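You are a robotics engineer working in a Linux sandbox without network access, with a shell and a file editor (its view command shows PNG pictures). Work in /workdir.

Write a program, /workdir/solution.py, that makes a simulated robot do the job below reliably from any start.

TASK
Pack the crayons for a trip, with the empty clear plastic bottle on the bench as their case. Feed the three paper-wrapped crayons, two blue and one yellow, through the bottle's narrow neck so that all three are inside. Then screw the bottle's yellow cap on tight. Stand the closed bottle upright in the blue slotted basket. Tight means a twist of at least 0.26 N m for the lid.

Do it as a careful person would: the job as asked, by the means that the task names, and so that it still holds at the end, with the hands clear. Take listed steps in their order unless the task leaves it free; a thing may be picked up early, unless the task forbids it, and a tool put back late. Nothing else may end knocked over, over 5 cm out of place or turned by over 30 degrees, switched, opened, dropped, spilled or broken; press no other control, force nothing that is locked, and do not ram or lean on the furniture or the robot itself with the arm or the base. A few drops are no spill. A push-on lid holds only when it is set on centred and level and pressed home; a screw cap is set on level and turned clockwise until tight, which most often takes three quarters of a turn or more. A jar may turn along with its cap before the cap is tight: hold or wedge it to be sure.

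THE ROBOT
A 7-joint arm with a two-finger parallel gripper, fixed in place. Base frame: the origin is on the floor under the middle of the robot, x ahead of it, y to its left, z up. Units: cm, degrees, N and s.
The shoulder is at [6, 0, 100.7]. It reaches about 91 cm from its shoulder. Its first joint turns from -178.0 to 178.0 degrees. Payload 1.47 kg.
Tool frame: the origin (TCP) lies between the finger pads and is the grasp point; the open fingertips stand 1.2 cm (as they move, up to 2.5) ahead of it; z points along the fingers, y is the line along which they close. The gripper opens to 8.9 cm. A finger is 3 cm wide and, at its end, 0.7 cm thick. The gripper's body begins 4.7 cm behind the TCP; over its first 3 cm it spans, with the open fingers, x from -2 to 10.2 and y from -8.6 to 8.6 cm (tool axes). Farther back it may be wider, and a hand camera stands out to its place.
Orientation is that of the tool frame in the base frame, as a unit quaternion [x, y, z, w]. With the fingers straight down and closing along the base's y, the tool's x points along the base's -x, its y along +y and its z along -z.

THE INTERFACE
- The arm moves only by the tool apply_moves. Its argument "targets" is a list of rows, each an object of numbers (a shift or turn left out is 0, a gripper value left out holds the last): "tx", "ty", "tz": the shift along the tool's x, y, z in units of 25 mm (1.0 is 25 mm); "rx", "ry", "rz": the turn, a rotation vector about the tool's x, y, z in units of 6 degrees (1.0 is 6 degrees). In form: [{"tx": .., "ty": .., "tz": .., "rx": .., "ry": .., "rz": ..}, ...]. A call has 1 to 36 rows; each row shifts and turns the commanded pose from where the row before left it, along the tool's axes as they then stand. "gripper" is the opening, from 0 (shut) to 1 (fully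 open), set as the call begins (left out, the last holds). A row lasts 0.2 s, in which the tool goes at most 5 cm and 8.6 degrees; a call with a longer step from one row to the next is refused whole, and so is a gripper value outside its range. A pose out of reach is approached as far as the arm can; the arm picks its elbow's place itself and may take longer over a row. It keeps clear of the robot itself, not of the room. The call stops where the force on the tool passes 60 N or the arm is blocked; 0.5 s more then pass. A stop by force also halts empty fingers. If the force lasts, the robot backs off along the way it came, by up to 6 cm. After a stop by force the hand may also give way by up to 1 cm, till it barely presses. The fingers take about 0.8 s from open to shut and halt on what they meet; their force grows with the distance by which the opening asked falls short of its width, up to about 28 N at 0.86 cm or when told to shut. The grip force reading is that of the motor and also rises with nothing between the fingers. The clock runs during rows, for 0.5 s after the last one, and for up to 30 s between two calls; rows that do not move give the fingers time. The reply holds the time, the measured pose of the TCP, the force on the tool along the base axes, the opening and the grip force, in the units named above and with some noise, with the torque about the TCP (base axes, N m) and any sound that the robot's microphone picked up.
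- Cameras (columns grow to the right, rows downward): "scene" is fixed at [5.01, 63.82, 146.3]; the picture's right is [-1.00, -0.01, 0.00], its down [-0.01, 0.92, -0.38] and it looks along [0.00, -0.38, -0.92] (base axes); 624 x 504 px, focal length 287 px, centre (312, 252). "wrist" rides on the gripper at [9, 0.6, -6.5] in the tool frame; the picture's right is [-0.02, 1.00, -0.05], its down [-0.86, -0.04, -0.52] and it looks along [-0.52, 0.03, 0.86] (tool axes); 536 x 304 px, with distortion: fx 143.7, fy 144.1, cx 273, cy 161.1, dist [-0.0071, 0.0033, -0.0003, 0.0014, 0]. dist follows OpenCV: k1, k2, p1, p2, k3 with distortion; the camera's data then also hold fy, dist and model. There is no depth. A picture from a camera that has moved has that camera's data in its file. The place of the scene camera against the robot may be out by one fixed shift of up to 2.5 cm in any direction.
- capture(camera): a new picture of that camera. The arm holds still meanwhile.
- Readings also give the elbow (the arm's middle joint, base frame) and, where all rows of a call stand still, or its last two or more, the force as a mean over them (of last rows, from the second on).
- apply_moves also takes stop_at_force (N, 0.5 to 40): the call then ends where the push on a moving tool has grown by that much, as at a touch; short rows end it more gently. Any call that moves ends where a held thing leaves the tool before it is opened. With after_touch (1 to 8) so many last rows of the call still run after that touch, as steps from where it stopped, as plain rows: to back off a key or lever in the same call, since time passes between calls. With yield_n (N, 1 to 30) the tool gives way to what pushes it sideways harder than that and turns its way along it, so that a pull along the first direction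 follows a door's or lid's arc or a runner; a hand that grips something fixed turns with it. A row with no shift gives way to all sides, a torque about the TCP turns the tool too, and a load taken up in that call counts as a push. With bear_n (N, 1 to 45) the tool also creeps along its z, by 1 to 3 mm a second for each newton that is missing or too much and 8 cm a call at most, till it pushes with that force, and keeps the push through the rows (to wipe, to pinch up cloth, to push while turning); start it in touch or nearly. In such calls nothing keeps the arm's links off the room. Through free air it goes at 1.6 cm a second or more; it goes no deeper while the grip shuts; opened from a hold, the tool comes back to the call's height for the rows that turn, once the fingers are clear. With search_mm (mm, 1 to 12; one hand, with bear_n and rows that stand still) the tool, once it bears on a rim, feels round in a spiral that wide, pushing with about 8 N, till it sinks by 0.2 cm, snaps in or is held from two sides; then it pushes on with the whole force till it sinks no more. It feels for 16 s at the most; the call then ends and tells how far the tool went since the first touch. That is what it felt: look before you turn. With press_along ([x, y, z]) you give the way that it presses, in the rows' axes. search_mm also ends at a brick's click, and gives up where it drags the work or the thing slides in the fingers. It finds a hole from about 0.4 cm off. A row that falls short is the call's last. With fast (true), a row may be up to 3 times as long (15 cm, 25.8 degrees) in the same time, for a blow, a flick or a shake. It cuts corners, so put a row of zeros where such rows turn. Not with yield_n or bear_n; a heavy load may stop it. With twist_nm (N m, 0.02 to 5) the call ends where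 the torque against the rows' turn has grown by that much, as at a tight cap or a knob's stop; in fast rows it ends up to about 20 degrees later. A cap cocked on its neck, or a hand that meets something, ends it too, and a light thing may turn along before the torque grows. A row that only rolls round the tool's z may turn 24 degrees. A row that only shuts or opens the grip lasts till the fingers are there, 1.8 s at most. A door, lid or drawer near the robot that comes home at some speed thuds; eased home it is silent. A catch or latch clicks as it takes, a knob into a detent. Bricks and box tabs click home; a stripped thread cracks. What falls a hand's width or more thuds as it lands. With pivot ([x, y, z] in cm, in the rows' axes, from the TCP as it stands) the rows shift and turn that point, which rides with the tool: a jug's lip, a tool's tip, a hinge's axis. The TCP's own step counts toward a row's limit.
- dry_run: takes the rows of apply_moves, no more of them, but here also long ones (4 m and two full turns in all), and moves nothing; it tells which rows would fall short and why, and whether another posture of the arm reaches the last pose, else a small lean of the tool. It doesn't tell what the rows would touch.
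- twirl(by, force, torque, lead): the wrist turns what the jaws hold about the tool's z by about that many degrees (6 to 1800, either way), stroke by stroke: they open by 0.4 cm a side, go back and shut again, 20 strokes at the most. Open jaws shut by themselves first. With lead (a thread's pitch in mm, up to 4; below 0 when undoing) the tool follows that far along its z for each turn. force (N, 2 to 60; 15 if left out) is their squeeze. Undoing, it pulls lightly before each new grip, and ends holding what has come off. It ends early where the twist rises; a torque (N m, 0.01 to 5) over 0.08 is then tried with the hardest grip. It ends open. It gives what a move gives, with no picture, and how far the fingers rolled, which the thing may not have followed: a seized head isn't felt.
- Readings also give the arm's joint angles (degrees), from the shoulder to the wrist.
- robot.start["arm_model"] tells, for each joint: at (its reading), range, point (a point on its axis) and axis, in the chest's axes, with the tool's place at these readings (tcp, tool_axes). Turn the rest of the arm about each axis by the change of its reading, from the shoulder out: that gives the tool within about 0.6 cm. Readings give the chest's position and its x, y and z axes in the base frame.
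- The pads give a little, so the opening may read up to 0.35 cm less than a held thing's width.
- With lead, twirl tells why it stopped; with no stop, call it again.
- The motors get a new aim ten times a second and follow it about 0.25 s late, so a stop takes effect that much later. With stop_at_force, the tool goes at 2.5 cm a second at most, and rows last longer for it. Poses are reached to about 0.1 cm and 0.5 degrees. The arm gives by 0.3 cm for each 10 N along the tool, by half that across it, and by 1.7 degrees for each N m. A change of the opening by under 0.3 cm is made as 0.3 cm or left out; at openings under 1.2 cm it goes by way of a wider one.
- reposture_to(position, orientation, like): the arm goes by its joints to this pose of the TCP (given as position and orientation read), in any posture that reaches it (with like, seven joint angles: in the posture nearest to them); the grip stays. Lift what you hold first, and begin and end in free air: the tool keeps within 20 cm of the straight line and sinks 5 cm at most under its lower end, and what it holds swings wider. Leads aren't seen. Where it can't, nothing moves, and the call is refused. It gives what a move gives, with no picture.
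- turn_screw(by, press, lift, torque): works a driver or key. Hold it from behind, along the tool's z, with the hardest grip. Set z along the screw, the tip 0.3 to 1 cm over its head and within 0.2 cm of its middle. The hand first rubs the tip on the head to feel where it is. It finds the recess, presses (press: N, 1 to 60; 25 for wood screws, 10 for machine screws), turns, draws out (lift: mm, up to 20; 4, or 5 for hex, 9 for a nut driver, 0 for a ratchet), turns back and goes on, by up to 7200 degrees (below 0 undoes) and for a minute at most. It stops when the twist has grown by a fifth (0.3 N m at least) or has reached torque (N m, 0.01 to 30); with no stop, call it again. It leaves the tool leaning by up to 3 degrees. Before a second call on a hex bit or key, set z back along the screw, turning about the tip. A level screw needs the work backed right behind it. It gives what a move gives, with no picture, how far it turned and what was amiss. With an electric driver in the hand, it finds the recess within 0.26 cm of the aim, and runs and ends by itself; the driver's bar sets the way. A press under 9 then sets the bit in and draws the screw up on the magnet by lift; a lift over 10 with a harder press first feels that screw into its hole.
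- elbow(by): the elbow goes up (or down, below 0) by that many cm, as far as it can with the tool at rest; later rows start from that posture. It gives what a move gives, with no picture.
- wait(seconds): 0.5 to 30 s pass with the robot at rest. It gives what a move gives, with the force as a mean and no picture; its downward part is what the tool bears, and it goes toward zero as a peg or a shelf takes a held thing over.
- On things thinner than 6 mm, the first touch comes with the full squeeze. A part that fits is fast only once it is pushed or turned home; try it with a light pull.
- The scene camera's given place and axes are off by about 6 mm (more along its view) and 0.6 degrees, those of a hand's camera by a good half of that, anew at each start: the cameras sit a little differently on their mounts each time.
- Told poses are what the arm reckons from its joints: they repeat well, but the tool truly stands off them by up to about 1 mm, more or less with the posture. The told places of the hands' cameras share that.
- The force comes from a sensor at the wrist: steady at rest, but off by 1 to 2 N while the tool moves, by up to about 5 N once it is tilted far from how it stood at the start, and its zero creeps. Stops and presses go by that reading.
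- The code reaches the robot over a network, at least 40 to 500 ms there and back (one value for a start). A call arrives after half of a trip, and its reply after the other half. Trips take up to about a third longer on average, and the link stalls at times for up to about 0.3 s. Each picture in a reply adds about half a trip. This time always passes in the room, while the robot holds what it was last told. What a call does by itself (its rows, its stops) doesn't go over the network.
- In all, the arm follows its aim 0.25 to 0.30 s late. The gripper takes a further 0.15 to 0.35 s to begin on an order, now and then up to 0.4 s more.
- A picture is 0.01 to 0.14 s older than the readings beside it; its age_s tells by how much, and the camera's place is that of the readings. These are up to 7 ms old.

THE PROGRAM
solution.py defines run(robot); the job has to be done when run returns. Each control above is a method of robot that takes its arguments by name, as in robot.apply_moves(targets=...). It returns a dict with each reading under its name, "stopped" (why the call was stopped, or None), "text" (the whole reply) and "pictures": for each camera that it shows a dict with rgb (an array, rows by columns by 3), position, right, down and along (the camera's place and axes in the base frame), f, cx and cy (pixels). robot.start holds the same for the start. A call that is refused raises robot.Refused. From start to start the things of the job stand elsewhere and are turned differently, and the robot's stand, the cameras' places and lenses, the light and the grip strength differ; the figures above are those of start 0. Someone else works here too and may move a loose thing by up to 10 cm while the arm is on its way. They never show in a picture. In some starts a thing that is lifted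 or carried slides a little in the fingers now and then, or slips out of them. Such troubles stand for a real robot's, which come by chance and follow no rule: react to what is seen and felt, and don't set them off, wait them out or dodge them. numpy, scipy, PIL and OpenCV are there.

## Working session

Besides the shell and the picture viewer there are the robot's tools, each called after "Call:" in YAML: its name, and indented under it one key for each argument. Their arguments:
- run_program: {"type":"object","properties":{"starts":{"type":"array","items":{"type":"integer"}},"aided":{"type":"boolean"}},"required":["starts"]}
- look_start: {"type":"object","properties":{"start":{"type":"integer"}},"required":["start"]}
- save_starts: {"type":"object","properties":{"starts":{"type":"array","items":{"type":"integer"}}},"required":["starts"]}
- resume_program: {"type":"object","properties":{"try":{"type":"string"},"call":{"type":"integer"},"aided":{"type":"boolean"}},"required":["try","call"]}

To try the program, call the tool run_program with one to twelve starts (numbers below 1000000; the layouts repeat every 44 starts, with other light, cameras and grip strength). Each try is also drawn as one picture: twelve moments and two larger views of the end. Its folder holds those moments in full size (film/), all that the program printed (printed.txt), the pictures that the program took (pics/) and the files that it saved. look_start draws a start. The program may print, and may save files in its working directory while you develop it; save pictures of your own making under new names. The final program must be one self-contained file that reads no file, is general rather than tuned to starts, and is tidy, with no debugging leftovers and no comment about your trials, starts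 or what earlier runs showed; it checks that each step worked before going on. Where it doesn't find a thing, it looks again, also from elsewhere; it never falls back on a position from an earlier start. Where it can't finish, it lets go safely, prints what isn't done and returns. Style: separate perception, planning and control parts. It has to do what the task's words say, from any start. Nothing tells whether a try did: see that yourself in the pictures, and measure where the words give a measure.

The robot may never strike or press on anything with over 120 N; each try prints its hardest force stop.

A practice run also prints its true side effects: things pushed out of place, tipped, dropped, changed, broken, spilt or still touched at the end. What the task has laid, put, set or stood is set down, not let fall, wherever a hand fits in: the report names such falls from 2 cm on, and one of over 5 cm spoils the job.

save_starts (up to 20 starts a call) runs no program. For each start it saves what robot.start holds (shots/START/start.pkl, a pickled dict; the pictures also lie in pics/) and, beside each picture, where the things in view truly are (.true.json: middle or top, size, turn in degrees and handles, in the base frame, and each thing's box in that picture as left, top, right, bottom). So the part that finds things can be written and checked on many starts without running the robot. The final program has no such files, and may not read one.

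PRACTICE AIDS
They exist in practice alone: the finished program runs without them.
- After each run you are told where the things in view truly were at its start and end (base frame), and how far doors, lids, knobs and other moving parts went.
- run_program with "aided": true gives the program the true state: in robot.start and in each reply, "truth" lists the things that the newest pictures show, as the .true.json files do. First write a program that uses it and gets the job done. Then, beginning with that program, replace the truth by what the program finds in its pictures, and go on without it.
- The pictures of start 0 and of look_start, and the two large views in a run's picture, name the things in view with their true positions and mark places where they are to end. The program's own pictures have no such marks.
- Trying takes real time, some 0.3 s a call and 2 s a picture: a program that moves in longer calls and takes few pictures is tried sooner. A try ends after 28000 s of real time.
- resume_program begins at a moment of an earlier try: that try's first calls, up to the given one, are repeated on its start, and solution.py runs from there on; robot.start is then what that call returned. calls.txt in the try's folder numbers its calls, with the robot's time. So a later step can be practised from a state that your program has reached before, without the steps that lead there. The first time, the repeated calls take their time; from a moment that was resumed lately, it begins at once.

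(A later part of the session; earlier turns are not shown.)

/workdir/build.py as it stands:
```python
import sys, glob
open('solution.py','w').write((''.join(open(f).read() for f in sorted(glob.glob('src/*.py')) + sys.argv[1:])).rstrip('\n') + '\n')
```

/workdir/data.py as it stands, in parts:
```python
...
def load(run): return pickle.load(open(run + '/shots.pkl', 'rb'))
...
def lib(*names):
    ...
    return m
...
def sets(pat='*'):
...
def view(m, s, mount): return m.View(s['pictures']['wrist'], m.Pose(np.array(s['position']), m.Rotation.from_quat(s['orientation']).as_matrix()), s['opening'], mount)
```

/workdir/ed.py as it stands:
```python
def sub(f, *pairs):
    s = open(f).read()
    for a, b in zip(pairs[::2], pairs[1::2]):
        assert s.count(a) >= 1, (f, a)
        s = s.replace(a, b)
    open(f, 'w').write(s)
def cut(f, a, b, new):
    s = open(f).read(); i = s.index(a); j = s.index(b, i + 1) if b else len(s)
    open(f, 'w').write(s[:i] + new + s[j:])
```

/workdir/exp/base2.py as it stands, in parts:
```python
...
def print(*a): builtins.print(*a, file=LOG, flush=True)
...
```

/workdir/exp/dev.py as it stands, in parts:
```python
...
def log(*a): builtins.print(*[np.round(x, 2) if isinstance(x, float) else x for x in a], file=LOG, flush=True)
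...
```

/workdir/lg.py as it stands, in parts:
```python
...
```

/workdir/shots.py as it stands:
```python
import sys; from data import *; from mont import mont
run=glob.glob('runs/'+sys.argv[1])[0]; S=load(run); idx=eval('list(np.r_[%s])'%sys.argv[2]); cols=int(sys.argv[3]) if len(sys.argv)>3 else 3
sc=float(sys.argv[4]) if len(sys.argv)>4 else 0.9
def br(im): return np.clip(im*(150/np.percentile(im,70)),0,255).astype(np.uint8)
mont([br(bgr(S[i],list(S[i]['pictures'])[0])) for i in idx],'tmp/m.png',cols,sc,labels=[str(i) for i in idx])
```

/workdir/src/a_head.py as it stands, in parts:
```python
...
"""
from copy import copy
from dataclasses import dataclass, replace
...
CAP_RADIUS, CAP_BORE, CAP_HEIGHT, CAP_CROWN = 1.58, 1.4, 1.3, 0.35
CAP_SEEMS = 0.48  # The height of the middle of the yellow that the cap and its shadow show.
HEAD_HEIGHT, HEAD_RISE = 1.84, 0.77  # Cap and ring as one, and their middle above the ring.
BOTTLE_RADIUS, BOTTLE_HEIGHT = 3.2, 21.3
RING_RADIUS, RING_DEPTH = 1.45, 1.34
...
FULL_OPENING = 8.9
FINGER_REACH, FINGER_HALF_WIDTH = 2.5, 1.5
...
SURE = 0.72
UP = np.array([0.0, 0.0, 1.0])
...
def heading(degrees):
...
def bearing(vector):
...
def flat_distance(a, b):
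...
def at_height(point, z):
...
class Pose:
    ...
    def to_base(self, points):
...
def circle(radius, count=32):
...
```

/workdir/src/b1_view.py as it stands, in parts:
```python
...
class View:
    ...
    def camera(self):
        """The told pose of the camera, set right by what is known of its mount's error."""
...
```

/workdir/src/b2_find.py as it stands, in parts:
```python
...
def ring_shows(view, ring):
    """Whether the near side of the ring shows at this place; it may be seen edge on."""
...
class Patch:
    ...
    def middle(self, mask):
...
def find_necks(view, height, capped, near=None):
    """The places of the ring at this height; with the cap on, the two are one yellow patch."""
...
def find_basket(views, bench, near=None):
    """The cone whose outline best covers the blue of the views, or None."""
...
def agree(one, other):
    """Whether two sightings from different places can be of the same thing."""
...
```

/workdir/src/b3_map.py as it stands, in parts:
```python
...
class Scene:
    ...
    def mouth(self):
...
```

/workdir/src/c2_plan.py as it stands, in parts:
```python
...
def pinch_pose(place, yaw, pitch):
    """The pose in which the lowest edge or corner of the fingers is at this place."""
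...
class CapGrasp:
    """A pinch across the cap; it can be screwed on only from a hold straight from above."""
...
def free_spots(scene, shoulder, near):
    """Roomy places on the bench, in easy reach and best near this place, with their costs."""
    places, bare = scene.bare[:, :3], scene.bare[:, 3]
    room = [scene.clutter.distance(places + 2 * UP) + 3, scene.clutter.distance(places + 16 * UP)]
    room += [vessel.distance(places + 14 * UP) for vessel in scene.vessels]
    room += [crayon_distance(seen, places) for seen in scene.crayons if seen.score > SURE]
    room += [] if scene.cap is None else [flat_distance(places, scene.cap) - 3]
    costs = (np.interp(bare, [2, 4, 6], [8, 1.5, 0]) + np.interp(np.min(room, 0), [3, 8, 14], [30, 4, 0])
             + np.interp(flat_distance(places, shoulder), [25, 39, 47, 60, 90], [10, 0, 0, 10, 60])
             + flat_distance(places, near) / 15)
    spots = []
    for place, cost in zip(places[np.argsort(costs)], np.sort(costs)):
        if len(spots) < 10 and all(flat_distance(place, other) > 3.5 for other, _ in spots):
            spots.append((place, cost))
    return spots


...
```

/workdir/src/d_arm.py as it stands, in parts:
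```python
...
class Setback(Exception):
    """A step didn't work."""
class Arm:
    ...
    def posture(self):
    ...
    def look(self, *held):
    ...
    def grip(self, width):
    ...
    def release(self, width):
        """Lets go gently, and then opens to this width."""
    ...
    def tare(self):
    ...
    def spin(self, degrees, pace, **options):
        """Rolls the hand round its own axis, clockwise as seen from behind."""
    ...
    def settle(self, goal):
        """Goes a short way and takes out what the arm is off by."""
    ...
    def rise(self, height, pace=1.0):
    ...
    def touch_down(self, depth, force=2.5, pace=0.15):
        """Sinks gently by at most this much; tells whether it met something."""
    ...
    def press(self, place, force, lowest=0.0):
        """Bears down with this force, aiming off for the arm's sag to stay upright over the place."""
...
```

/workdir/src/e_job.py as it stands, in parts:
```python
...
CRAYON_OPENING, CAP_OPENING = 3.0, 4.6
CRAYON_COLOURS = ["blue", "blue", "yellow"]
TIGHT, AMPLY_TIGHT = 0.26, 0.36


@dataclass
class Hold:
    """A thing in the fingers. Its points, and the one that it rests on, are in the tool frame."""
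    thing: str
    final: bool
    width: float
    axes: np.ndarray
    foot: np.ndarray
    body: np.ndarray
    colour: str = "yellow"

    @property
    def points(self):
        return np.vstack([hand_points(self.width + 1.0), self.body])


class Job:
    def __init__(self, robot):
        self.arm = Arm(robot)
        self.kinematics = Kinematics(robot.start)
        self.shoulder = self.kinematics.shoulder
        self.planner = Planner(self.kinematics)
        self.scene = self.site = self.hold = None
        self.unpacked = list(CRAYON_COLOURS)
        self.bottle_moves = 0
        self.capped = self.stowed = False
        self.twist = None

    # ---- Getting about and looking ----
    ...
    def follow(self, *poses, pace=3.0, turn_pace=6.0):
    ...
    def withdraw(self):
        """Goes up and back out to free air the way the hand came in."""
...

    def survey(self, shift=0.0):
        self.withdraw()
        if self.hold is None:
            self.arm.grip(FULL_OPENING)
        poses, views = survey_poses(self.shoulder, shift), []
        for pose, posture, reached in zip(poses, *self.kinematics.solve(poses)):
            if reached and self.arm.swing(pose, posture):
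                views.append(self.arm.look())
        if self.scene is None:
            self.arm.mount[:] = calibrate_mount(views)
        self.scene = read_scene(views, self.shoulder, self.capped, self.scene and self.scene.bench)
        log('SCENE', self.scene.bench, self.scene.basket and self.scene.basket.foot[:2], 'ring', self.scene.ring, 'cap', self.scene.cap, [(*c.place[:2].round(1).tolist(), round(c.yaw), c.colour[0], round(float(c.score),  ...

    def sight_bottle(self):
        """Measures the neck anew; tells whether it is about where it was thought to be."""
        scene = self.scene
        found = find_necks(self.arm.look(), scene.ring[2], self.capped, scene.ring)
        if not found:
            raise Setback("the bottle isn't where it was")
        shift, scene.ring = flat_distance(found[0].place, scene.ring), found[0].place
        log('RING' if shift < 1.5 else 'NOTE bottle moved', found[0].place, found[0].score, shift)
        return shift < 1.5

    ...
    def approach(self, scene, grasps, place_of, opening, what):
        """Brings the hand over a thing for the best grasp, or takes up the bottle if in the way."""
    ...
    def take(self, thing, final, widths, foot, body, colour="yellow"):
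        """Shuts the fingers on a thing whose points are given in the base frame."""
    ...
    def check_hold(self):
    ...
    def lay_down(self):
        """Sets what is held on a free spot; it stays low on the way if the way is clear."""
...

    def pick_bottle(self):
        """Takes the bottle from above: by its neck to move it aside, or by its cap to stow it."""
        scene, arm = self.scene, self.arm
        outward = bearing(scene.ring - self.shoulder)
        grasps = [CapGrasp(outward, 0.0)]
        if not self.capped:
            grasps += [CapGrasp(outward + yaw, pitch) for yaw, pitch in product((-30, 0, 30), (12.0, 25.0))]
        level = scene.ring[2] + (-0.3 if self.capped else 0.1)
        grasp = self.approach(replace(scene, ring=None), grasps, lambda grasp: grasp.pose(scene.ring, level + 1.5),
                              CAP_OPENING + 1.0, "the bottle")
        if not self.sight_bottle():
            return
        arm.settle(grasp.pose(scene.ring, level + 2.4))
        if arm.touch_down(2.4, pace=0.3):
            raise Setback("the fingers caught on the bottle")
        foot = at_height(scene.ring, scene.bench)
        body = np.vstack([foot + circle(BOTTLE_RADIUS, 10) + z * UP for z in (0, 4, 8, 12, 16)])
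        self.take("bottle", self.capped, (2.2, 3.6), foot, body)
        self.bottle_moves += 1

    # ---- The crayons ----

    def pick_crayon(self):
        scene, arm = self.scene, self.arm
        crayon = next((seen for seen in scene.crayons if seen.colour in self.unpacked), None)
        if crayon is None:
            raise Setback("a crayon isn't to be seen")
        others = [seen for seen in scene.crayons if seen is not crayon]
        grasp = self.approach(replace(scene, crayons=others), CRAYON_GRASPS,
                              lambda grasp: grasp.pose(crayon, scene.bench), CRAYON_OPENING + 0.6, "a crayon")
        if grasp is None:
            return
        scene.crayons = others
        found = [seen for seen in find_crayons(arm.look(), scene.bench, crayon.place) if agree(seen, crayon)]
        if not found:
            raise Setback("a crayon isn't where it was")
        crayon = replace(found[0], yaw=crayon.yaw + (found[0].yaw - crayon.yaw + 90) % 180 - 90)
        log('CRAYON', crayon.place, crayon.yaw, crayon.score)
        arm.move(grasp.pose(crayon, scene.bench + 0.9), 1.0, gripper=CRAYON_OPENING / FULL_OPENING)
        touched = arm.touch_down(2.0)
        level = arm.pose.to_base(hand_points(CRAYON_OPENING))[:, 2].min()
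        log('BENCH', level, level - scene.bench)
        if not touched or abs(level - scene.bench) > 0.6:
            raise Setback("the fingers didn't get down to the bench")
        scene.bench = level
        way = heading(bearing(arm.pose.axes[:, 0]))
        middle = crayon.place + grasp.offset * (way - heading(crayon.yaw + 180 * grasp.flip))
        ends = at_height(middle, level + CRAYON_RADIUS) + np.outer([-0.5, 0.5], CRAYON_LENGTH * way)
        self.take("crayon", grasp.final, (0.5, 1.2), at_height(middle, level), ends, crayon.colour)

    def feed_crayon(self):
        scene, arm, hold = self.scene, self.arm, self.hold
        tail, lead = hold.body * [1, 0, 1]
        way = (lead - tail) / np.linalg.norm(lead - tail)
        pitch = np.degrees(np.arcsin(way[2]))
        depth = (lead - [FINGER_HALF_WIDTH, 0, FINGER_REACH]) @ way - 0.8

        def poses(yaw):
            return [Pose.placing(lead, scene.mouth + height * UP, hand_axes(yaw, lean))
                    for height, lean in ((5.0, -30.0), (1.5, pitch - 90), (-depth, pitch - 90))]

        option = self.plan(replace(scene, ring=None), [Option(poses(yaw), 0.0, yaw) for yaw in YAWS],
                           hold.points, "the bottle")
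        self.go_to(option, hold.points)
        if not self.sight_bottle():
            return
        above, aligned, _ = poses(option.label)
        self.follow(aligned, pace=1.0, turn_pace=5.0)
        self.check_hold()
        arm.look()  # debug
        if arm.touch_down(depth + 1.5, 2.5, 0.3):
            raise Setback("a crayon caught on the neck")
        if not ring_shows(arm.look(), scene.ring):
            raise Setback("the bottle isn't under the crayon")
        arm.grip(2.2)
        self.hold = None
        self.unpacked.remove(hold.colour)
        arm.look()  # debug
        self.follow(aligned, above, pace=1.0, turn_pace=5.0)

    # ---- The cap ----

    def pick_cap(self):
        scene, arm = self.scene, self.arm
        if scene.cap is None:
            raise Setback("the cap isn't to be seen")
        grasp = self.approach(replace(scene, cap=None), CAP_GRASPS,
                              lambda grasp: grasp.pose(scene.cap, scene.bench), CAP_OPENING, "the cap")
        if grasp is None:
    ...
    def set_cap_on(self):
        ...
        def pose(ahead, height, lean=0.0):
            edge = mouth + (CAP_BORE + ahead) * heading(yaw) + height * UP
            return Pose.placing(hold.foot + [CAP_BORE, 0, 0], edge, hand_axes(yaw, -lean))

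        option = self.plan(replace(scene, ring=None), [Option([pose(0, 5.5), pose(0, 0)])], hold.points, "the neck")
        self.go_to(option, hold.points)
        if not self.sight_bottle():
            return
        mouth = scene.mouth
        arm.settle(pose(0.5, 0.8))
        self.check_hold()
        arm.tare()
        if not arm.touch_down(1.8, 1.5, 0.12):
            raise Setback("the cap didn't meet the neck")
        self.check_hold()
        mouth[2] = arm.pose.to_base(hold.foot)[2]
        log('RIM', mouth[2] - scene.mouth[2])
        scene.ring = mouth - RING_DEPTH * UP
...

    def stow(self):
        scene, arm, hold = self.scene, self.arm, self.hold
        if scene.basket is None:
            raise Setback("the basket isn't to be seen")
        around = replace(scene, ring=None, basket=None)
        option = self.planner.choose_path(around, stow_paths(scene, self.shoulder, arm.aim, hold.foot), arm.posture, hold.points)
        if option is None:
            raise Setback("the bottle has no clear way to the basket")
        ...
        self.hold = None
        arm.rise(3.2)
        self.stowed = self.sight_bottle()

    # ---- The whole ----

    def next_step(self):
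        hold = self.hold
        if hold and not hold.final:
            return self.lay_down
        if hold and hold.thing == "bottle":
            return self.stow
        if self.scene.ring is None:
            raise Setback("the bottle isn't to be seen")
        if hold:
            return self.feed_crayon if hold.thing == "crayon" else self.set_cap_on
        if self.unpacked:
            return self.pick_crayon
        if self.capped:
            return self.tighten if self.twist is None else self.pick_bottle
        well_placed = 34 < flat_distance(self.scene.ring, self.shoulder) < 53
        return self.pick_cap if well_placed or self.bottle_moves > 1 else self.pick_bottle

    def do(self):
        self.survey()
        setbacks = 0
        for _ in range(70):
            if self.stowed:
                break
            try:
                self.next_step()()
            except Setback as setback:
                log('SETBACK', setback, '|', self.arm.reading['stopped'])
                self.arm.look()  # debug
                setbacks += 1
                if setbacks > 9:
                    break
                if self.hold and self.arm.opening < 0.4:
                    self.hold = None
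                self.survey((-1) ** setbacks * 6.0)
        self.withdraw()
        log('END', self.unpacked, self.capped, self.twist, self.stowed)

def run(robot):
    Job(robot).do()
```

Call:
resume_program:
  try: "031_start6"
  call: 272
  aided: true

```text
start 6: the program ran to its end; ended at 556 s after 186 calls; force stops 0; side effects: none; picture: runs/034_start6/film.png
truly, at the start (base frame, cm): crayon middle [48.5, 19.7, 76.9], turned -115.0 degrees; bottle top [61.4, 28.3, 76.9], turned 118.0 degrees; crayon middle [48.3, 52.7, 76.9], turned 165.0 degrees; crayon middle [50.4, 40.2, 76.9], turned -31.0 degrees; water bottle middle [61.4, 28.3, 87.2], turned 118.0 degrees
truly, at the end (base frame, cm): crayon middle [49.5, -19.9, 81.0], turned -97.0 degrees; bottle top [49.0, -19.7, 76.9], turned -176.0 degrees; crayon middle [48.6, -20.0, 81.0], turned 145.0 degrees; crayon middle [48.7, -19.1, 81.0], turned -137.0 degrees; water bottle middle [49.0, -19.7, 87.2], turned -176.0 degrees; lid middle [49.0, -19.7, 97.5], turned -22.0 degrees; waste basket middle [72.2, -12.6, 87.1], turned -11.0 degrees; paper ball middle [79.0, -28.0, 78.7], turned 6.0 degrees
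```

```bash
cd /workdir && python3 lg.py 034 "^[A-Z]" 60 170
```

```text
== 034_start6 12
NOTE 3 1.5 ['0.08- t0 -0.01 14° 0.01'] (13.0, 154.0)
NOTE 3 4 ['0.08- t0 -0.01 14° 0.01'] (-2.0, 155.0)
NOTE 3 10 ['0.08- t0 -0.03 38° 0.02'] (-40.0, 154.0)
NOTE 3 22 ['0.08- t0 -0.01 86° 0.01'] (-127.0, 154.0)
NOTE 14 1.5 ['0.14! t0 -0.01 1° 0.01', '0.20- t0 -0.01 14° 0.08'] (-143.0, 154.0)
NOTE 14 4 ['0.14! t0 0.01 2° 0.01', '0.20- t0 0.02 14° 0.10'] (-160.0, 154.0)
NOTE 14 10 ['0.14! t0 0.01 4° -0.01', '0.20- t0 0.01 39° 0.10'] (155.0, 155.0)
NOTE 14 22 ['0.14! t0 -0.00 24° -0.01', '0.20- t0 -0.00 86° 0.09'] (43.0, 154.0)
NOTE 26 1.5 ['0.26! t0 0.01 1° 0.01', '0.32- t0 -0.01 14° 0.10'] (27.0, 154.0)
NOTE 26 4 ['0.32! t0 0.03 6° -0.01', '0.40- t0 -0.00 14° 0.10'] (0.0, 155.0)
NOTE 26 10 ['0.20! t0 0.01 6° -0.01', '0.26- t0 0.01 39° 0.12'] (-46.0, 154.0)
NOTE 26 22 ['0.26! t0 0.00 28° 0.02', '0.32- t0 0.00 86° 0.16'] (-175.0, 154.0)
```

```bash
cd /workdir; python3 lg.py 031 "HELD|RIM|SUNK|DOWN|SETBACK" 30 130 | sed 's/shot [0-9]* //; s/pick_//; s/>look//'
```

```text
== 031_start0 23
 50 crayon>take HELD crayon [ 0.47 -0.06 3.44] tilt 0
 56 feed_crayon>sight_bottle HELD crayon [ 0.47 -0.06 3.34] tilt 65
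 58 feed_crayon HELD crayon [ 0.41 -0.04 3.27] tilt 90
 60 feed_crayon HELD crayon [0.4 0.01 3.35] tilt 90
 73 crayon>take HELD crayon [ 0.46 -0.1 3.46] tilt 0
 79 feed_crayon>sight_bottle HELD crayon [ 0.48 -0.03 3.3 ] tilt 65
 81 feed_crayon HELD crayon [ 0.41 -0.03 3.37] tilt 90
 83 feed_crayon HELD crayon [ 0.44 -0.02 3.32] tilt 90
SETBACK a crayon isn't where it was | None
142 crayon>take HELD crayon [ 0.33 -0.08 3.4 ] tilt 113
148 feed_crayon>sight_bottle HELD crayon [0.36 0.02 3.45] tilt 99
150 feed_crayon HELD crayon [0.36 0.03 3.4 ] tilt 90
152 feed_crayon HELD crayon [0.4 0. 3.41] tilt 90
183 cap>take HELD lid [-1.3 0.06 2.19] tilt 0
201 cap>take HELD lid [-0.1 -0.05 2.11] tilt 0
208 set_cap_on>sight_bottle HELD lid [-0.06 -0.03 2.09] tilt 0
RIM -0.11
SUNK 0.67
DOWN 0.93
281 bottle>take HELD lid [-0.1 0.03 1.29] tilt 0
285 stow HELD lid [-0.03 0.08 1.37] tilt 20
289 stow HELD lid [0. 0.08 1.29] tilt 1
293 stow>sight_bottle HELD lid [-0. 0.4 4.59] tilt 0
== 031_start1 14
SETBACK a crayon isn't where it was | None
SETBACK a crayon isn't where it was | None
139 crayon>take HELD crayon [0.01 0.06 3.49] tilt 141
147 feed_crayon>sight_bottle HELD crayon [0.02 0.01 3.43] tilt 101
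149 feed_crayon HELD crayon [0.02 0.03 3.47] tilt 89
151 feed_crayon HELD crayon [ 0.03 -0.02 3.47] tilt 89
SETBACK a crayon isn't where it was | None
SETBACK a crayon isn't where it was | None
SETBACK a crayon isn't where it was | None
SETBACK a crayon isn't where it was | None
SETBACK a crayon isn't where it was | None
SETBACK a crayon isn't where it was | None
SETBACK a crayon isn't where it was | None
SETBACK a crayon isn't where it was | None
== 031_start3 26
 49 crayon>take HELD crayon [0.4 0.03 2.99] tilt 0
SETBACK the crayon slipped | None
103 crayon>take HELD crayon [0.54 0.07 3.04] tilt 62
110 feed_crayon>sight_bottle HELD crayon [ 0.54 -0. 3.07] tilt 74
112 feed_crayon HELD crayon [ 0.45 -0.02 2.99] tilt 90
114 feed_crayon HELD crayon [0.46 0.01 3. ] tilt 90
128 crayon>take HELD crayon [0.34 0.1 3.34] tilt 0
SETBACK the crayon slipped | None
181 crayon>take HELD crayon [0.35 0.12 3.34] tilt 1
187 feed_crayon>sight_bottle HELD crayon [0.35 0.04 3.25] tilt 65
189 feed_crayon HELD crayon [0.27 0.11 3.29] tilt 90
191 feed_crayon HELD crayon [0.25 0.02 3.29] tilt 90
205 crayon>take HELD crayon [0.29 0.07 3.3 ] tilt 0
211 feed_crayon>sight_bottle HELD crayon [0.27 0. 3.3 ] tilt 65
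213 feed_crayon HELD crayon [0.33 0.05 3.27] tilt 90
215 feed_crayon HELD crayon [0.35 0.06 3.3 ] tilt 90
228 cap>take HELD lid [-0.93 -0.03 2.37] tilt 0
245 cap>take HELD lid [ 0.05 -0.02 2.07] tilt 0
251 set_cap_on>sight_bottle HELD lid [ 0.05 -0.09 1.56] tilt 0
RIM -0.54
SUNK 0.64
DOWN 0.99
335 bottle>take HELD lid [0.15 0.06 0.88] tilt 0
339 stow HELD lid [0.09 0. 0.87] tilt 14
343 stow HELD lid [0.12 0.09 0.91] tilt 0
347 stow>sight_bottle HELD lid [0.19 0.01 3.96] tilt 0
== 031_start4 38
 49 crayon>take HELD crayon [ 0.4 -0.05 3.28] tilt 1
 55 feed_crayon>sight_bottle HELD crayon [0.3 0.12 3.18] tilt 65
 57 feed_crayon HELD crayon [0.31 0.08 3.26] tilt 90
 59 feed_crayon HELD crayon [0.26 0.08 3.24] tilt 90
 72 crayon>take HELD crayon [ 0.35 -0.04 2.92] tilt 0
 79 feed_crayon>sight_bottle HELD crayon [0.33 0.08 3.14] tilt 57
 81 feed_crayon HELD crayon [0.3 0.04 3.11] tilt 92
 83 feed_crayon HELD crayon [0.3 0.03 3.17] tilt 92
SETBACK a crayon isn't where it was | None
143 crayon>take HELD crayon [0.66 0.14 2.51] tilt 0
163 crayon>take HELD crayon [0.44 0.08 3.31] tilt 0
169 feed_crayon>sight_bottle HELD crayon [0.27 0.17 3.24] tilt 65
171 feed_crayon HELD crayon [0.3 0.07 3.38] tilt 91
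173 feed_crayon HELD crayon [0.33 0.06 3.36] tilt 91
204 cap>take HELD lid [ 0.05 -0.06 2.01] tilt 0
209 set_cap_on>sight_bottle HELD lid [-0.03 0.09 1.72] tilt 1
RIM -0.45
SUNK 0.18
SETBACK the cap didn't sink over the neck | stopped in row 4: force
222 look HELD lid [-0. 0.08 1.55] tilt 1
268 set_cap_on>sight_bottle HELD lid [0.02 0.1 1.02] tilt 0
SETBACK the cap didn't meet the neck | None
274 look HELD lid [0. 0.03 0.94] tilt 0
320 set_cap_on>sight_bottle HELD lid [-0.08 0.1 -0.76] tilt 2
SETBACK the cap didn't meet the neck | None
326 look HELD lid [-0.1 0.1 -0.74] tilt 2
SETBACK the cap slipped | None
367 look HELD lid [-0.33 -0.13 -3.49] tilt 34
SETBACK the cap slipped | None
406 look HELD lid [-0.49 -0.14 -3.42] tilt 34
== 031_start6 24
 49 crayon>take HELD crayon [0.3 0.08 3.41] tilt 3
 55 feed_crayon>sight_bottle HELD crayon [ 0.41 -0.12 3.36] tilt 66
 57 feed_crayon HELD crayon [ 0.38 -0.02 3.29] tilt 90
 59 feed_crayon HELD crayon [ 0.31 -0. 3.3 ] tilt 90
 73 crayon>take HELD crayon [ 0.23 -0.1 3.33] tilt 1
SETBACK the crayon slipped | None
124 crayon>take HELD crayon [ 0.44 -0.05 3.08] tilt 9
131 feed_crayon>sight_bottle HELD crayon [ 0.44 -0.12 3. ] tilt 55
133 feed_crayon HELD crayon [ 0.46 -0.1 2.84] tilt 92
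135 feed_crayon HELD crayon [ 0.48 -0.1 2.83] tilt 92
147 crayon>take HELD crayon [0.11 0.13 3.25] tilt 0
153 feed_crayon>sight_bottle HELD crayon [ 0.23 -0.09 3.39] tilt 67
155 feed_crayon HELD crayon [ 0.25 -0.08 3.4 ] tilt 93
157 feed_crayon HELD crayon [ 0.11 -0.05 3.41] tilt 93
SETBACK the cap isn't to be seen | None
236 cap>take HELD lid [-0.13 -0.02 2.09] tilt 0
242 set_cap_on>sight_bottle HELD lid [-0.07 -0.07 2.12] tilt 0
RIM -0.05
SUNK 0.64
DOWN 0.94
293 bottle>take HELD lid [-0.09 0.04 1.53] tilt 0
297 stow HELD lid [-0.09 -0. 1.52] tilt 20
301 stow HELD lid [-0.1 0.02 1.44] tilt 0
305 stow>sight_bottle HELD lid [-0.1 0.07 4.7 ] tilt 0
== 031_start7 22
 49 crayon>take HELD crayon [ 0.65 -0. 3.11] tilt 5
 55 feed_crayon>sight_bottle HELD crayon [0.65 0. 3.1 ] tilt 55
 57 feed_crayon HELD crayon [0.65 0.05 3.02] tilt 90
 59 feed_crayon HELD crayon [0.64 0.01 2.99] tilt 90
SETBACK the fingers missed the crayon | None
121 crayon>take HELD crayon [ 0.25 -0.07 3.3 ] tilt 136
127 feed_crayon>sight_bottle HELD crayon [0.31 0.14 3.38] tilt 108
129 feed_crayon HELD crayon [0.36 0.03 3.35] tilt 90
131 feed_crayon HELD crayon [0.33 0.07 3.29] tilt 90
143 crayon>take HELD crayon [-0.02 0. 3.54] tilt 7
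150 feed_crayon>sight_bottle HELD crayon [0.08 0.04 3.62] tilt 75
152 feed_crayon HELD crayon [0.02 0.07 3.62] tilt 90
154 feed_crayon HELD crayon [0.08 0.03 3.55] tilt 90
186 cap>take HELD lid [-0.08 -0.07 1.97] tilt 0
192 set_cap_on>sight_bottle HELD lid [-0.01 -0.03 1.99] tilt 0
RIM 0.07
SUNK 0.64
DOWN 0.95
281 bottle>take HELD lid [-0.15 -0.02 1.45] tilt 0
285 stow HELD lid [-0.18 -0.09 1.52] tilt 14
289 stow HELD lid [-0.19 -0.03 1.49] tilt 0
293 stow>sight_bottle HELD lid [-0.11 0.01 4.57] tilt 0
```

```bash
cd /workdir && for s in 3 6; do grep -B7 "SETBACK the crayon slipped" runs/031_start$s/log.txt | grep -v shot | sed 's/F \[.*\] Mz [-0-9.]*//; s/q\[.*\]//' | cut -c1-140; done; grep -B9 "SETBACK the fingers missed" runs/031_start7/log.txt | cut -c1-150; python3 - <<'EOF'
import json,glob,collections
c=collections.Counter()
for f in glob.glob('shots/*/pics/*scene*.true.json'):
    d=json.load(open(f)); d=d if isinstance(d,list) else d.get('things',d)
    for t in d:
        if t['name']=='lid': c[(t.get('tilt'),tuple(t['size']))]+=1
        if t['name']=='water bottle': c[('b',t.get('tilt'),tuple(t['size']))]+=1
print(c)
EOF
```

```text
BENCH 77.04 0.08
 48 63.7 pick_crayon>take>grip [10.79 64.27 79.94]  op 0.79  
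PLAN the bottle 0.13
 50 65.6 go_to>withdraw>move [10.83 64.14 83.88]  op 0.79  
 51 67.2 go_to>withdraw>move [10.48 60.45 96.41]  op 0.0  stopped in row 5: the held thing left the tool; the commanded pose is now the meas
 52 69.0 go_to>withdraw>move [ 10.21  56.7  109.8 ]  op 0.0  
SETBACK the crayon slipped | None
--
BENCH 77.01 -0.01
127 170.6 pick_crayon>take>grip [23.4  52.6  79.94]  op 0.79  
PLAN the bottle 0.18
129 172.7 go_to>withdraw>move [23.43 52.58 83.91]  op 0.79  
130 174.6 go_to>withdraw>move [ 23.42  52.6  100.86]  op 0.0  stopped in row 6: the held thing left the tool; the commanded pose is now the 
131 176.1 go_to>withdraw>move [ 23.41  52.69 109.89]  op 0.0  
SETBACK the crayon slipped | None
BENCH 76.58 -0.01
 72 90.8 pick_crayon>take>grip [46.26 53.11 79.49]  op 0.8  
PLAN the bottle 0.15
 74 92.7 go_to>withdraw>move [46.22 53.11 83.51]  op 0.8  
 75 94.2 go_to>withdraw>move [46.25 53.18 91.86]  op 0.0  stopped in row 3: the held thing left the tool; the commanded pose is now the meas
 76 96.2 go_to>withdraw>move [ 46.23  53.24 109.44]  op 0.0  
SETBACK the crayon slipped | None
 65 85.7 pick_crayon>approach>go_to>swing [ 17.31  45.87 108.2 ] F [ 2.5  0.6 -1.5] Mz 0.09 op 3.6 q[ 95 -21  -5 132 -51  50  81] 
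 66 88.4 follow><genexpr>>move [17.28 45.78 82.16] F [ 2.6  0.3 -1.8] Mz 0.11 op 3.6  
 67    shot 25 pick_crayon>look 
CRAYON [19.59 47.33 75.83] 215.5 0.85
 68 90.1 pick_crayon>move [17.34 45.75 79.12] F [ 2.7  0.5 -1.3] Mz 0.11 op 3.0  
 69 92.3 pick_crayon>touch_down>move [17.31 45.81 78.26] F [ 2.   0.5 -1.2] Mz 0.05 op 3.0  stopped in row 8: the force on the tool changed by as much
BENCH 75.43 -0.0
 70 93.8 pick_crayon>take>grip [17.31 45.81 78.26] F [ 2.2  0.6 -1.4] Mz 0.06 op 0.0  
 71 95.2 pick_crayon>take>grip [17.31 45.81 78.26] F [ 2.1  0.7 -1.4] Mz 0.04 op 3.0  
SETBACK the fingers missed the crayon | None
Counter({('b', 0, (6.4, 6.4, 21.3)): 48, (0, (3.2, 3.2, 1.3)): 21})
```

```bash
cd /workdir && python3 - <<'EOF'
import pickle
S=pickle.load(open('runs/031_start7/shots.pkl','rb'))
for i in (25,26):
    print(i,S[i]['tag'],[(t['name'],t['centre'],t['yaw'],t['tilt']) for t in S[i]['truth'] if t['name']=='crayon'])
EOF
python3 shots.py 031_start7 25,26 2 1.5
```

```text
25 pick_crayon>look [('crayon', [32.3, 32.7, 75.8], 42.0, 0), ('crayon', [19.4, 47.2, 75.8], -144.0, 0), ('crayon', [30.5, 54.5, 80.3], 135.0, 84)]
26 look [('crayon', [32.3, 32.7, 75.8], 42.0, 0), ('crayon', [15.9, 52.5, 75.8], -145.0, 136), ('crayon', [30.5, 54.5, 80.3], 135.0, 84)]
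```

View /workdir/tmp/m.png

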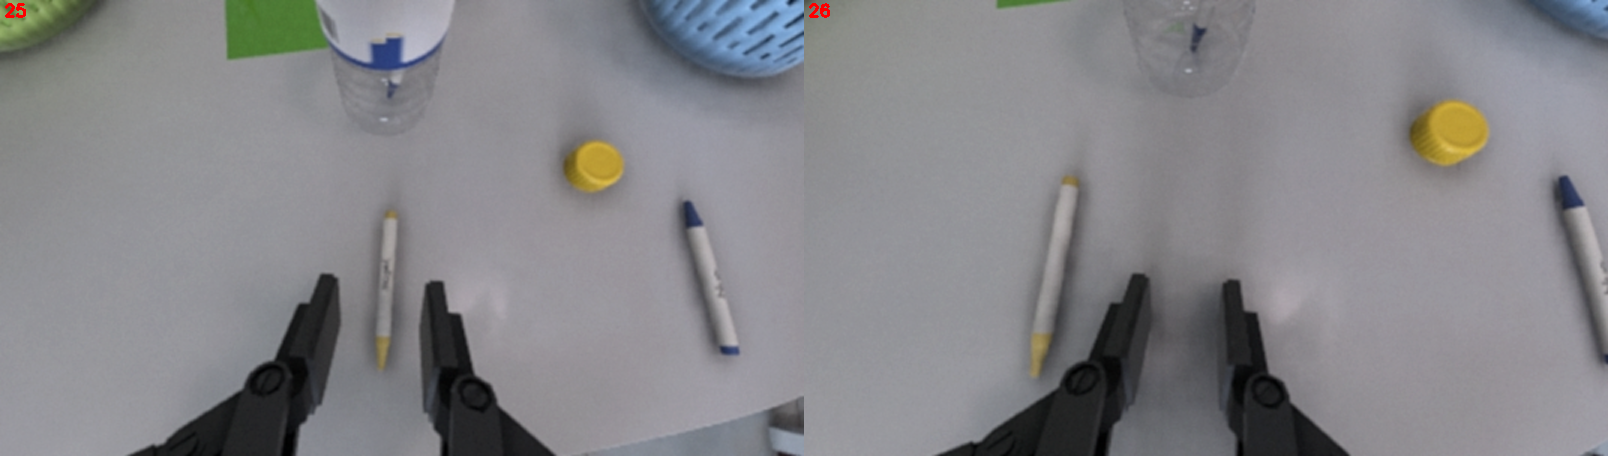

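```bash
cd /workdir && cp -r src tmp/src_031 && python3 - <<'EOF'
from ed import *
f='src/e_job.py'
sub(f,'TIGHT, AMPLY_TIGHT = 0.26, 0.36\n','''TIGHT = 0.26
TWIST_GOALS = (0.38, 0.32, 0.28)
MOST_STEPS, MOST_SETBACKS = 100, 14
''',
'''    colour: str = "yellow"

    @property
    def points''','''    colour: str = "yellow"
    failures: int = 0

    @property
    def points''',
'''        self.bottle_moves = 0
        self.capped = self.stowed = False
        self.twist = None
''','''        self.false_crayons = []
        self.bottle_moves = self.setbacks = 0
        self.must_look = True
        self.cap_top = self.twist = None

    @property
    def capped(self):
        return self.cap_top is not None

    @property
    def stowed(self):
        """Only a bottle that stands free of the basket's wall has its cap this near the middle."""
        scene = self.scene
        return bool(self.capped and not self.hold and scene.bottle and scene.basket
                    and flat_distance(scene.ring, scene.basket.foot) < 4.2)
''')
cut(f,'    def survey(self','        poses, views =','''    def survey(self):
        """Looks the whole bench over, from other places after each setback."""
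        self.withdraw()
        self.arm.grip(FULL_OPENING)
        shift = (0.0, 6.0, -6.0)[self.setbacks % 3]
''')
sub(f,'''self.scene and self.scene.bench)
''','''self.scene and self.scene.bench)
        self.must_look = False
''')
cut(f,'    def pick_crayon','        others =','''    def next_crayon(self):
        """The likeliest crayon on the bench that is still missed or else is plain to see."""
        def credit(seen):
            return seen.score - 0.15 * sum(agree(seen, other) for other in self.false_crayons)

        return max((seen for seen in self.scene.crayons
                    if seen.colour in self.unpacked or credit(seen) > SURE), key=credit, default=None)

    def pick_crayon(self):
        scene, arm, crayon = self.scene, self.arm, self.next_crayon()
        if crayon is None:
            raise Setback("a crayon isn't to be seen")
''')
sub(f,'''        if not found:
            raise Setback("a crayon isn't where it was")''','''        if not found:
            self.false_crayons.append(crayon)
            raise Setback("a crayon isn't where it was")
        if crayon.colour not in self.unpacked:
            self.unpacked.append(crayon.colour)''',
'''        tail, lead = hold.body * [1, 0, 1]
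''','''        # After a miss, the crayon is taken to have slid toward the palm.
        tail, lead = hold.body * [1, 0, 1] - [0, 0, 0.6 * hold.failures]
''')
cut(f,'''        self.follow(aligned, pace=1.0, turn_pace=5.0)
        self.check_hold()''','    # ---- The cap','''        self.follow(aligned, pace=1.0, turn_pace=5.0)
        self.check_hold()
        arm.look()  # debug
        if arm.touch_down(depth + 1.5, 2.5, 0.3):
            raise Setback("a crayon didn't go down the neck")
        if not ring_shows(arm.look(), scene.ring):
            raise Setback("the bottle isn't under the crayon")
        arm.grip(2.2)
        self.count_crayon_in()
        self.follow(aligned, above, pace=1.0, turn_pace=5.0)

    def count_crayon_in(self):
        """Notes that a crayon has gone down the neck; after the last, the bench is searched."""
        self.unpacked.remove(self.hold.colour)
        self.hold = None
        self.must_look = not self.unpacked

''')
cut(f,'        arm.settle(pose(0.5, 0.8))','    def stow','''        arm.settle(pose(0.6, 0.8))
        self.check_hold()
        arm.tare()
        met = arm.touch_down(2.0, 1.5, 0.12)
        self.check_hold()
        if not met:
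            raise Setback("the cap didn't meet the neck")
        rim = mouth[2] = arm.pose.to_base(hold.foot)[2]
        log('RIM', mouth[2] - scene.mouth[2])
        # The fit is too close to aim for: the cap's lowered edge hooks the neck and centres it.
        self.follow(pose(0.6, 0.3), pose(0.7, 0.3, 18), pose(0.7, -0.3, 18), pose(-0.4, -0.3, 18),
                    pose(-0.4, -0.3), pose(0, -0.3), pace=0.15, turn_pace=2.0)
        arm.touch_down(1.0, 2.5, 0.12)
        sunk = rim - arm.pose.to_base(hold.foot)[2]
        log('SUNK', sunk)
        if not 0.45 < sunk < 1.1:
            raise Setback("the cap didn't sink over the neck")
        self.hold, self.cap_top = None, scene.mouth[2] + CAP_CROWN
        self.run_cap_down((5.0, 7.0, 9.0), 100.0)
        log('DOWN', rim - arm.pose.to_base(hold.foot)[2])
        self.tighten()

    def run_cap_down(self, pushes, stroke):
        """Turns the cap under a light push; a hard one would bind the thread."""
        for push in pushes:
            self.arm.press(self.scene.ring, push)
            self.arm.spin(stroke, 12.0, twist_nm=TWIST_GOALS[0])
        self.arm.press(self.scene.ring, 2.0)
        self.arm.release(CAP_OPENING)

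    def wind_back(self, height):
        """Readies the wrist for a long turn, with the fingertips this far above the cap's top."""
        arm, top = self.arm, at_height(self.scene.ring, self.cap_top)
        arm.spin(-(arm.posture[6] + 140), 22.0)
        arm.settle(pinch_pose(top + height * UP, bearing(top - self.shoulder) + 140, 0.0))
        arm.tare()

    def regrip_cap(self):
        self.wind_back(-CAP_HEIGHT / 2)
        self.arm.grip(0.0)
        if abs(self.arm.opening - 2 * CAP_RADIUS) > 0.4:
            self.arm.grip(CAP_OPENING)
            raise Setback("the fingers missed the cap on the bottle")

    def return_to_cap(self):
        if self.reach_neck(self.cap_top - CAP_HEIGHT / 2):
            self.tighten()

    def tighten(self):
        """Turns the cap while bearing down on it, so that the bench holds the bottle back."""
        arm = self.arm
        self.regrip_cap()
        self.run_cap_down((6.0, 9.0, 12.0), 90.0)
        self.regrip_cap()
        twist = self.bear_and_turn(product((16.0, 24.0, 32.0, 40.0, 48.0, 56.0), TWIST_GOALS[:1]))
        arm.release(CAP_OPENING)
        arm.rise(2.0)
        if twist < TWIST_GOALS[0]:
            # The cap slides in the grip before the push is at its hardest; the fingertips go on.
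            arm.grip(0.0)
            self.wind_back(0.8)
            if not arm.touch_down(1.4):
                raise Setback("the fingers didn't meet the cap")
            log('TOP', arm.pose.position[2] - FINGER_REACH - self.cap_top)
            twist = max(twist, self.bear_and_turn(product((57.0,), TWIST_GOALS)))
            arm.rise(1.0, 0.3)
        self.twist = twist
        log('TIGHT', self.twist)

    def bear_and_turn(self, stages):
        """Tries pushes and twists in turn until a twist is met twice; tells the most it felt."""
        arm, ring, twist = self.arm, self.scene.ring, 0.0
        lowest, opening = arm.pose.position[2] - 0.45, arm.opening
        for push, goal in stages:
            met = 0
            for _ in range(2):
                holds = arm.press(ring, push, lowest) and abs(arm.opening - opening) < 0.3
                if holds:
                    arm.spin(20, 3.0, twist_nm=goal - np.clip(arm.load[1], -0.05, 0.1))
                    twist = max(twist, goal if arm.twisted else arm.load[1])
                    met += arm.twisted
                log('TWIST', push, goal, holds, arm.twisted, arm.load, arm.pose.position[2] - lowest - 0.45, arm.opening)
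            if met == 2 or arm.pose.position[2] < lowest or abs(arm.opening - opening) > 0.3:
                break
        arm.press(ring, 2.0)
        return twist

''')
cut(f,'    def pick_bottle','    # ---- The crayons','''    def reach_neck(self, level):
        """Lowers the open fingers round the bottle's neck; tells whether the bottle was there."""
        scene, arm = self.scene, self.arm
        outward = bearing(scene.ring - self.shoulder)
        grasps = [CapGrasp(outward, 0.0)]
        if not self.capped:
            grasps += [CapGrasp(outward + yaw, pitch) for yaw, pitch in product((-30, 0, 30), (12.0, 25.0))]
        grasp = self.approach(replace(scene, ring=None), grasps, lambda grasp: grasp.pose(scene.ring, scene.mouth[2]),
                              CAP_OPENING + 1.0, "the bottle")
        if not self.sight_bottle():
            return False
        arm.settle(grasp.pose(scene.ring, level + 2.4))
        if arm.touch_down(2.4, pace=0.3):
            raise Setback("the fingers caught on the bottle")
        return True

    def pick_bottle(self):
        """Takes the bottle from above: by its neck to move it aside, or by its cap to stow it."""
        scene = self.scene
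        if self.reach_neck(self.cap_top - 2.0 if self.capped else scene.ring[2] + 0.1):
            foot = at_height(scene.ring, scene.bench)
            body = np.vstack([foot + circle(BOTTLE_RADIUS, 10) + z * UP for z in (0, 4, 8, 12, 16)])
            self.take("bottle", self.capped, (2.2, 3.6), foot, body)
            self.bottle_moves += 1

''')
cut(f,'''        arm.rise(3.2)
        self.stowed''','def run(robot)','''        arm.rise(3.2)
        self.withdraw()
        self.sight_bottle()
        scene.basket = find_basket([arm.look()], scene.bench, scene.basket.foot)
        if not self.stowed:
            raise Setback("the bottle isn't seen to stand in the basket")

    # ---- The whole ----

    def next_step(self):
        """The step that the state of the job calls for, or None when all is done."""
        hold = self.hold
        if hold and not hold.final:
            return self.lay_down
        if hold:
            return {"crayon": self.feed_crayon, "cap": self.set_cap_on, "bottle": self.stow}[hold.thing]
        if self.must_look:
            return self.survey
        if self.scene.ring is None:
            raise Setback("the bottle isn't to be seen")
        if self.capped and self.twist is None:
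            return self.return_to_cap
        if self.capped and self.scene.basket is None:
            raise Setback("the basket isn't to be seen")
        if self.capped:
            return None if self.stowed else self.pick_bottle
        if self.unpacked or self.next_crayon():
            return self.pick_crayon
        well_placed = 34 < flat_distance(self.scene.ring, self.shoulder) < 53
        return self.pick_cap if well_placed or self.bottle_moves > 3 else self.pick_bottle

    def recover(self):
        """After a setback: a hold gets a second try; else the thing is put down and sought anew."""
        arm, hold = self.arm, self.hold
        self.setbacks += 1
        if hold and arm.opening > 0.4:
            hold.failures += 1
            hold.final &= hold.failures < 2 and abs(arm.opening - hold.width) < 0.3
            hold.width = arm.opening
        elif hold and hold.thing == "crayon" and flat_distance(arm.pose.to_base(hold.body[1]), self.scene.ring) < 2:
            self.count_crayon_in()
        else:
            self.hold = None
        self.must_look = not (self.hold and hold.final)

    def let_go(self):
        """Sets down what is still held, on a free spot or else right below, and clears away."""
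        if self.hold:
            with suppress(Setback):
                self.lay_down()
        if self.hold:
            self.arm.touch_down(self.arm.pose.to_base(self.hold.points)[:, 2].min() - self.scene.bench, pace=0.5)
            self.arm.release(CAP_OPENING)
            self.arm.rise(10.0)
        self.withdraw()

    def undone(self):
        """The parts of the job that aren't done."""
        parts = {f"crayons not in the bottle: {', '.join(self.unpacked)}": not self.unpacked,
                 "the cap isn't on the bottle": self.capped,
                 f"the cap wasn't felt to take {TIGHT} N m": (self.twist or 0) >= TIGHT,
                 "the closed bottle isn't seen to stand in the basket": self.stowed}
        return [part for part, done in parts.items() if not done]

    def do(self):
        for _ in range(MOST_STEPS):
            try:
                step = self.next_step()
                if step is None:
                    break
                step()
            except Setback as setback:
                log('SETBACK', setback, '|', self.arm.reading['stopped'])
                self.arm.look()  # debug
                self.recover()
                if self.setbacks > MOST_SETBACKS:
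                    print(f"Giving up: {setback}.")
                    break
        self.let_go()
        log('END', self.unpacked, self.capped, self.twist, self.stowed, self.setbacks)
        print(f"Not done: {'; '.join(self.undone())}." if self.undone() else
              f"Done; the cap took a twist of at least {self.twist:.2f} N m.")


''')
sub('src/a_head.py','from copy import copy','from contextlib import suppress\nfrom copy import copy')
EOF
grep -n "RING\|bottle moved" runs/031_start{0,3,6,7}/log.txt | tail -30 | cut -c1-100; cat data.py
```

```text
runs/031_start0/log.txt:103:RING [31.55 35.4  96.03] 0.89 0.09
runs/031_start0/log.txt:118:RING [22.07 44.62 96.03] 0.87 0.04
runs/031_start0/log.txt:160:RING [22.2  44.54 96.03] 0.82 0.15
runs/031_start0/log.txt:214:RING [22.11 44.76 95.91] 0.93 0.23
runs/031_start0/log.txt:241:RING [22.07 44.68 95.91] 0.95 0.09
runs/031_start0/log.txt:262:RING [55.23 45.2  96.31] 0.88 0.28
runs/031_start3/log.txt:44:RING [36.99 24.88 96.93] 0.83 0.05
runs/031_start3/log.txt:93:RING [37.06 24.92 97.06] 0.81 0.04
runs/031_start3/log.txt:122:RING [37.09 24.94 97.06] 0.83 0.04
runs/031_start3/log.txt:169:RING [36.96 24.86 97.06] 0.82 0.15
runs/031_start3/log.txt:234:RING [36.85 24.72 96.52] 0.94 0.18
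runs/031_start3/log.txt:264:RING [36.64 24.64 96.52] 0.92 0.23
runs/031_start3/log.txt:285:RING [62.75 29.25 96.95] 0.96 0.09
runs/031_start6/log.txt:22:RING [61.38 28.29 96.62] 0.85 0.25
runs/031_start6/log.txt:70:RING [61.4  28.36 96.53] 0.85 0.31
runs/031_start6/log.txt:97:RING [61.42 28.34 96.53] 0.89 0.03
runs/031_start6/log.txt:111:RING [61.42 28.41 96.53] 0.72 0.07
runs/031_start6/log.txt:127:RING [ 48.98 -19.78  96.53] 0.78 0.29
runs/031_start6/log.txt:159:RING [ 48.92 -19.72  96.59] 0.79 0.18
runs/031_start6/log.txt:213:RING [ 48.94 -19.65  96.54] 0.95 0.07
runs/031_start6/log.txt:234:RING [ 71.68 -12.79  96.95] 0.88 0.21
runs/031_start7/log.txt:22:RING [29.76 55.55 95.43] 0.86 0.25
runs/031_start7/log.txt:63:RING [29.77 55.61 95.35] 0.87 0.27
runs/031_start7/log.txt:91:RING [29.84 55.59 95.35] 0.87 0.07
runs/031_start7/log.txt:105:RING [29.69 55.64 95.35] 0.8 0.16
runs/031_start7/log.txt:120:RING [16.96 44.92 95.35] 0.81 0.07
runs/031_start7/log.txt:141:RING [17.09 44.85 95.35] 0.81 0.15
runs/031_start7/log.txt:206:RING [17.41 45.05 95.42] 0.86 0.38
runs/031_start7/log.txt:243:RING [17.05 45.41 95.42] 0.96 0.5
runs/031_start7/log.txt:264:RING [53.58 40.75 95.86] 0.88 0.17
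import pickle, glob, numpy as np, cv2
np.set_printoptions(precision=2, suppress=True, linewidth=170)
RUNS = sorted(glob.glob('runs/013_*') + glob.glob('runs/014_*'), key=lambda s: int(s.split('start')[1]))
def load(run): return pickle.load(open(run + '/shots.pkl', 'rb'))
def truths(shots):
    out = []
    for s in shots:
        for t in s.get('truth') or []:
            if 'centre' not in t: continue
            if not any(o['name'] == t['name'] and np.linalg.norm(np.subtract(o['centre'], t['centre'])) < 0.5 for o in out): out.append(t)
    return out
def bgr(s, cam='wrist'): return np.ascontiguousarray(np.asarray(s['pictures'][cam]['rgb'])[..., ::-1])
def lib(*names):
    import types, os
    m = types.ModuleType('sol'); import sys; sys.modules['sol'] = m
    files = sorted(glob.glob('src/*.py'))
    for f in files: exec(compile(open(f).read(), f, 'exec'), m.__dict__)
    return m
def views(m, shots, tags, mount=None):
    from scipy.spatial.transform import Rotation
    mount = np.zeros(6) if mount is None else mount
    return [m.View(s['pictures']['wrist'], m.Pose(np.array(s['position']), Rotation.from_quat(s['orientation']).as_matrix()), s['opening'], mount) for s in shots if s['tag'] in tags and 'wrist' in s['pictures']]
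def show_colour(c):
    L, Y, G = np.moveaxis(np.nan_to_num(c, nan=-0.0), -1, 0)
    b = L - 2 * Y / 3; r = L + Y / 3 - G / 2; g = L + Y / 3 + G / 2
    im = np.clip(np.exp(np.dstack([b, g, r])) * 160, 0, 255).astype(np.uint8)
    im[np.isnan(c[..., 0])] = (80, 0, 80)
    return im
def sets(pat='*'):
    for f in sorted(glob.glob('tmp/set_%s.pkl' % pat), key=lambda s: int(s.split('start')[1][:-4])):
        yield f.split('start')[1][:-4], pickle.load(open(f, 'rb'))
def view(m, s, mount): return m.View(s['pictures']['wrist'], m.Pose(np.array(s['position']), m.Rotation.from_quat(s['orientation']).as_matrix()), s['opening'], mount)
```

```bash
cd /workdir && cat exp/mkset.py; cat > exp/t_head.py <<'EOF'
import sys; sys.path.insert(0,'.')
from data import *
m=lib()
for name,D in sets('031*'):
    shots,mount=D['shots'],D['mount']
    for s in shots:
        T={t['name']:t for t in s.get('truth') or []}
        if 'lid' in T and 'water bottle' in T and s['opening']>4 and abs(T['lid']['centre'][2]-T['water bottle']['centre'][2]-10.35)<0.2:
            c=np.array(T['lid']['centre']); z=T['water bottle']['centre'][2]+10.65-1.34
            v=view(m,s,mount); out=''
            u=m.heading(m.bearing(v.camera.position-c))
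            for rise in (0.77,0.6,0.45):
                m.HEAD_RISE=rise
                f=m.find_necks(v,z,True,c)
                out+=' | %.2f %.2f %.2f'%((f[0].place-c)@u,np.cross(u,f[0].place-c)[2],f[0].score) if f else ' none'
            print(name,s['tag'][-28:],'%.0f'%(v.camera.position[2]-c[2]),out)
EOF
python3 exp/t_head.py
```

```text
import sys; sys.path.insert(0,'.')
from data import *
import os
m=lib()
for run in sorted(sum([glob.glob('runs/%s_*'%r) for r in sys.argv[1:]],[])):
    S=[s for s in load(run) if 'wrist' in s['pictures']]
    n=next((i for i,s in enumerate(S) if 'survey' not in s['tag']),len(S)) if run not in RUNS else len(S)
    mount=np.zeros(6); V=lambda s: m.View(s['pictures']['wrist'], m.Pose(np.array(s['position']), m.Rotation.from_quat(s['orientation']).as_matrix()), s['opening'], mount)
    mount=m.calibrate_mount([V(s) for s in S[:n]])
    close=[s for s in S[n:] if s['tag'] in('pick_crayon>look',)][:5]
    pickle.dump(dict(survey=S[:n],close=close,mount=mount,truth=truths(S[:n])),open('tmp/set_%s.pkl'%os.path.basename(run),'wb'))Traceback (most recent call last):
  File "/workdir/exp/t_head.py", line 5, in <module>
    shots,mount=D['shots'],D['mount']
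                ~^^^^^^^^^
KeyError: 'shots'
```

```bash
cd /workdir && sed -i "s/shots,mount=D\['shots'\],D\['mount'\]/shots,mount=load('runs\/031_start'+name),D['mount']/" exp/t_head.py && python3 exp/t_head.py
```

```text
0 tighten>sight_bottle>look 13  | 0.14 0.20 0.93 | 0.03 0.20 0.94 | -0.07 0.20 0.95
0 ick_bottle>sight_bottle>look 13  | 0.02 0.15 0.95 | -0.10 0.15 0.94 | -0.20 0.15 0.93
0 stow>sight_bottle>look 11  | 0.15 0.13 0.88 | 0.01 0.13 0.91 | -0.11 0.14 0.93
3 tighten>sight_bottle>look 13  | 0.21 0.02 0.91 | 0.10 0.02 0.93 | -0.00 0.02 0.94
3 ick_bottle>sight_bottle>look 13  | 0.16 0.13 0.95 | 0.04 0.13 0.94 | -0.06 0.13 0.93
6 ick_bottle>sight_bottle>look 14  | 0.08 0.10 0.95 | -0.03 0.09 0.94 | -0.13 0.10 0.94
7 tighten>sight_bottle>look 14  | 0.39 0.04 0.87 | 0.28 0.04 0.89 | 0.19 0.04 0.90
7 ick_bottle>sight_bottle>look 14  | 0.20 0.02 0.96 | 0.09 0.02 0.96 | -0.01 0.02 0.94
7 stow>sight_bottle>look 11  | 0.27 -0.06 0.89 | 0.13 -0.06 0.91 | 0.01 -0.06 0.94
```

```bash
cd /workdir && python3 - <<'EOF'
from ed import *
sub('src/a_head.py','1.84, 0.77','1.84, 0.55')
sub('src/c2_plan.py','np.interp(bare, [2, 4, 6], [8, 1.5, 0])','np.interp(bare, [2, 4, 6, 10], [10, 3, 1, 0])')
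sub('src/e_job.py','''        self.must_look = False
''','''        self.must_look = False
        if self.capped and self.scene.bottle:
            self.scene.ring[2] = self.cap_top - CAP_CROWN - RING_DEPTH
''')
EOF
python3 build.py exp/dev.py && python3 -m pyflakes solution.py 2>&1 | head
```

```text
python3.13: No module named pyflakes
```

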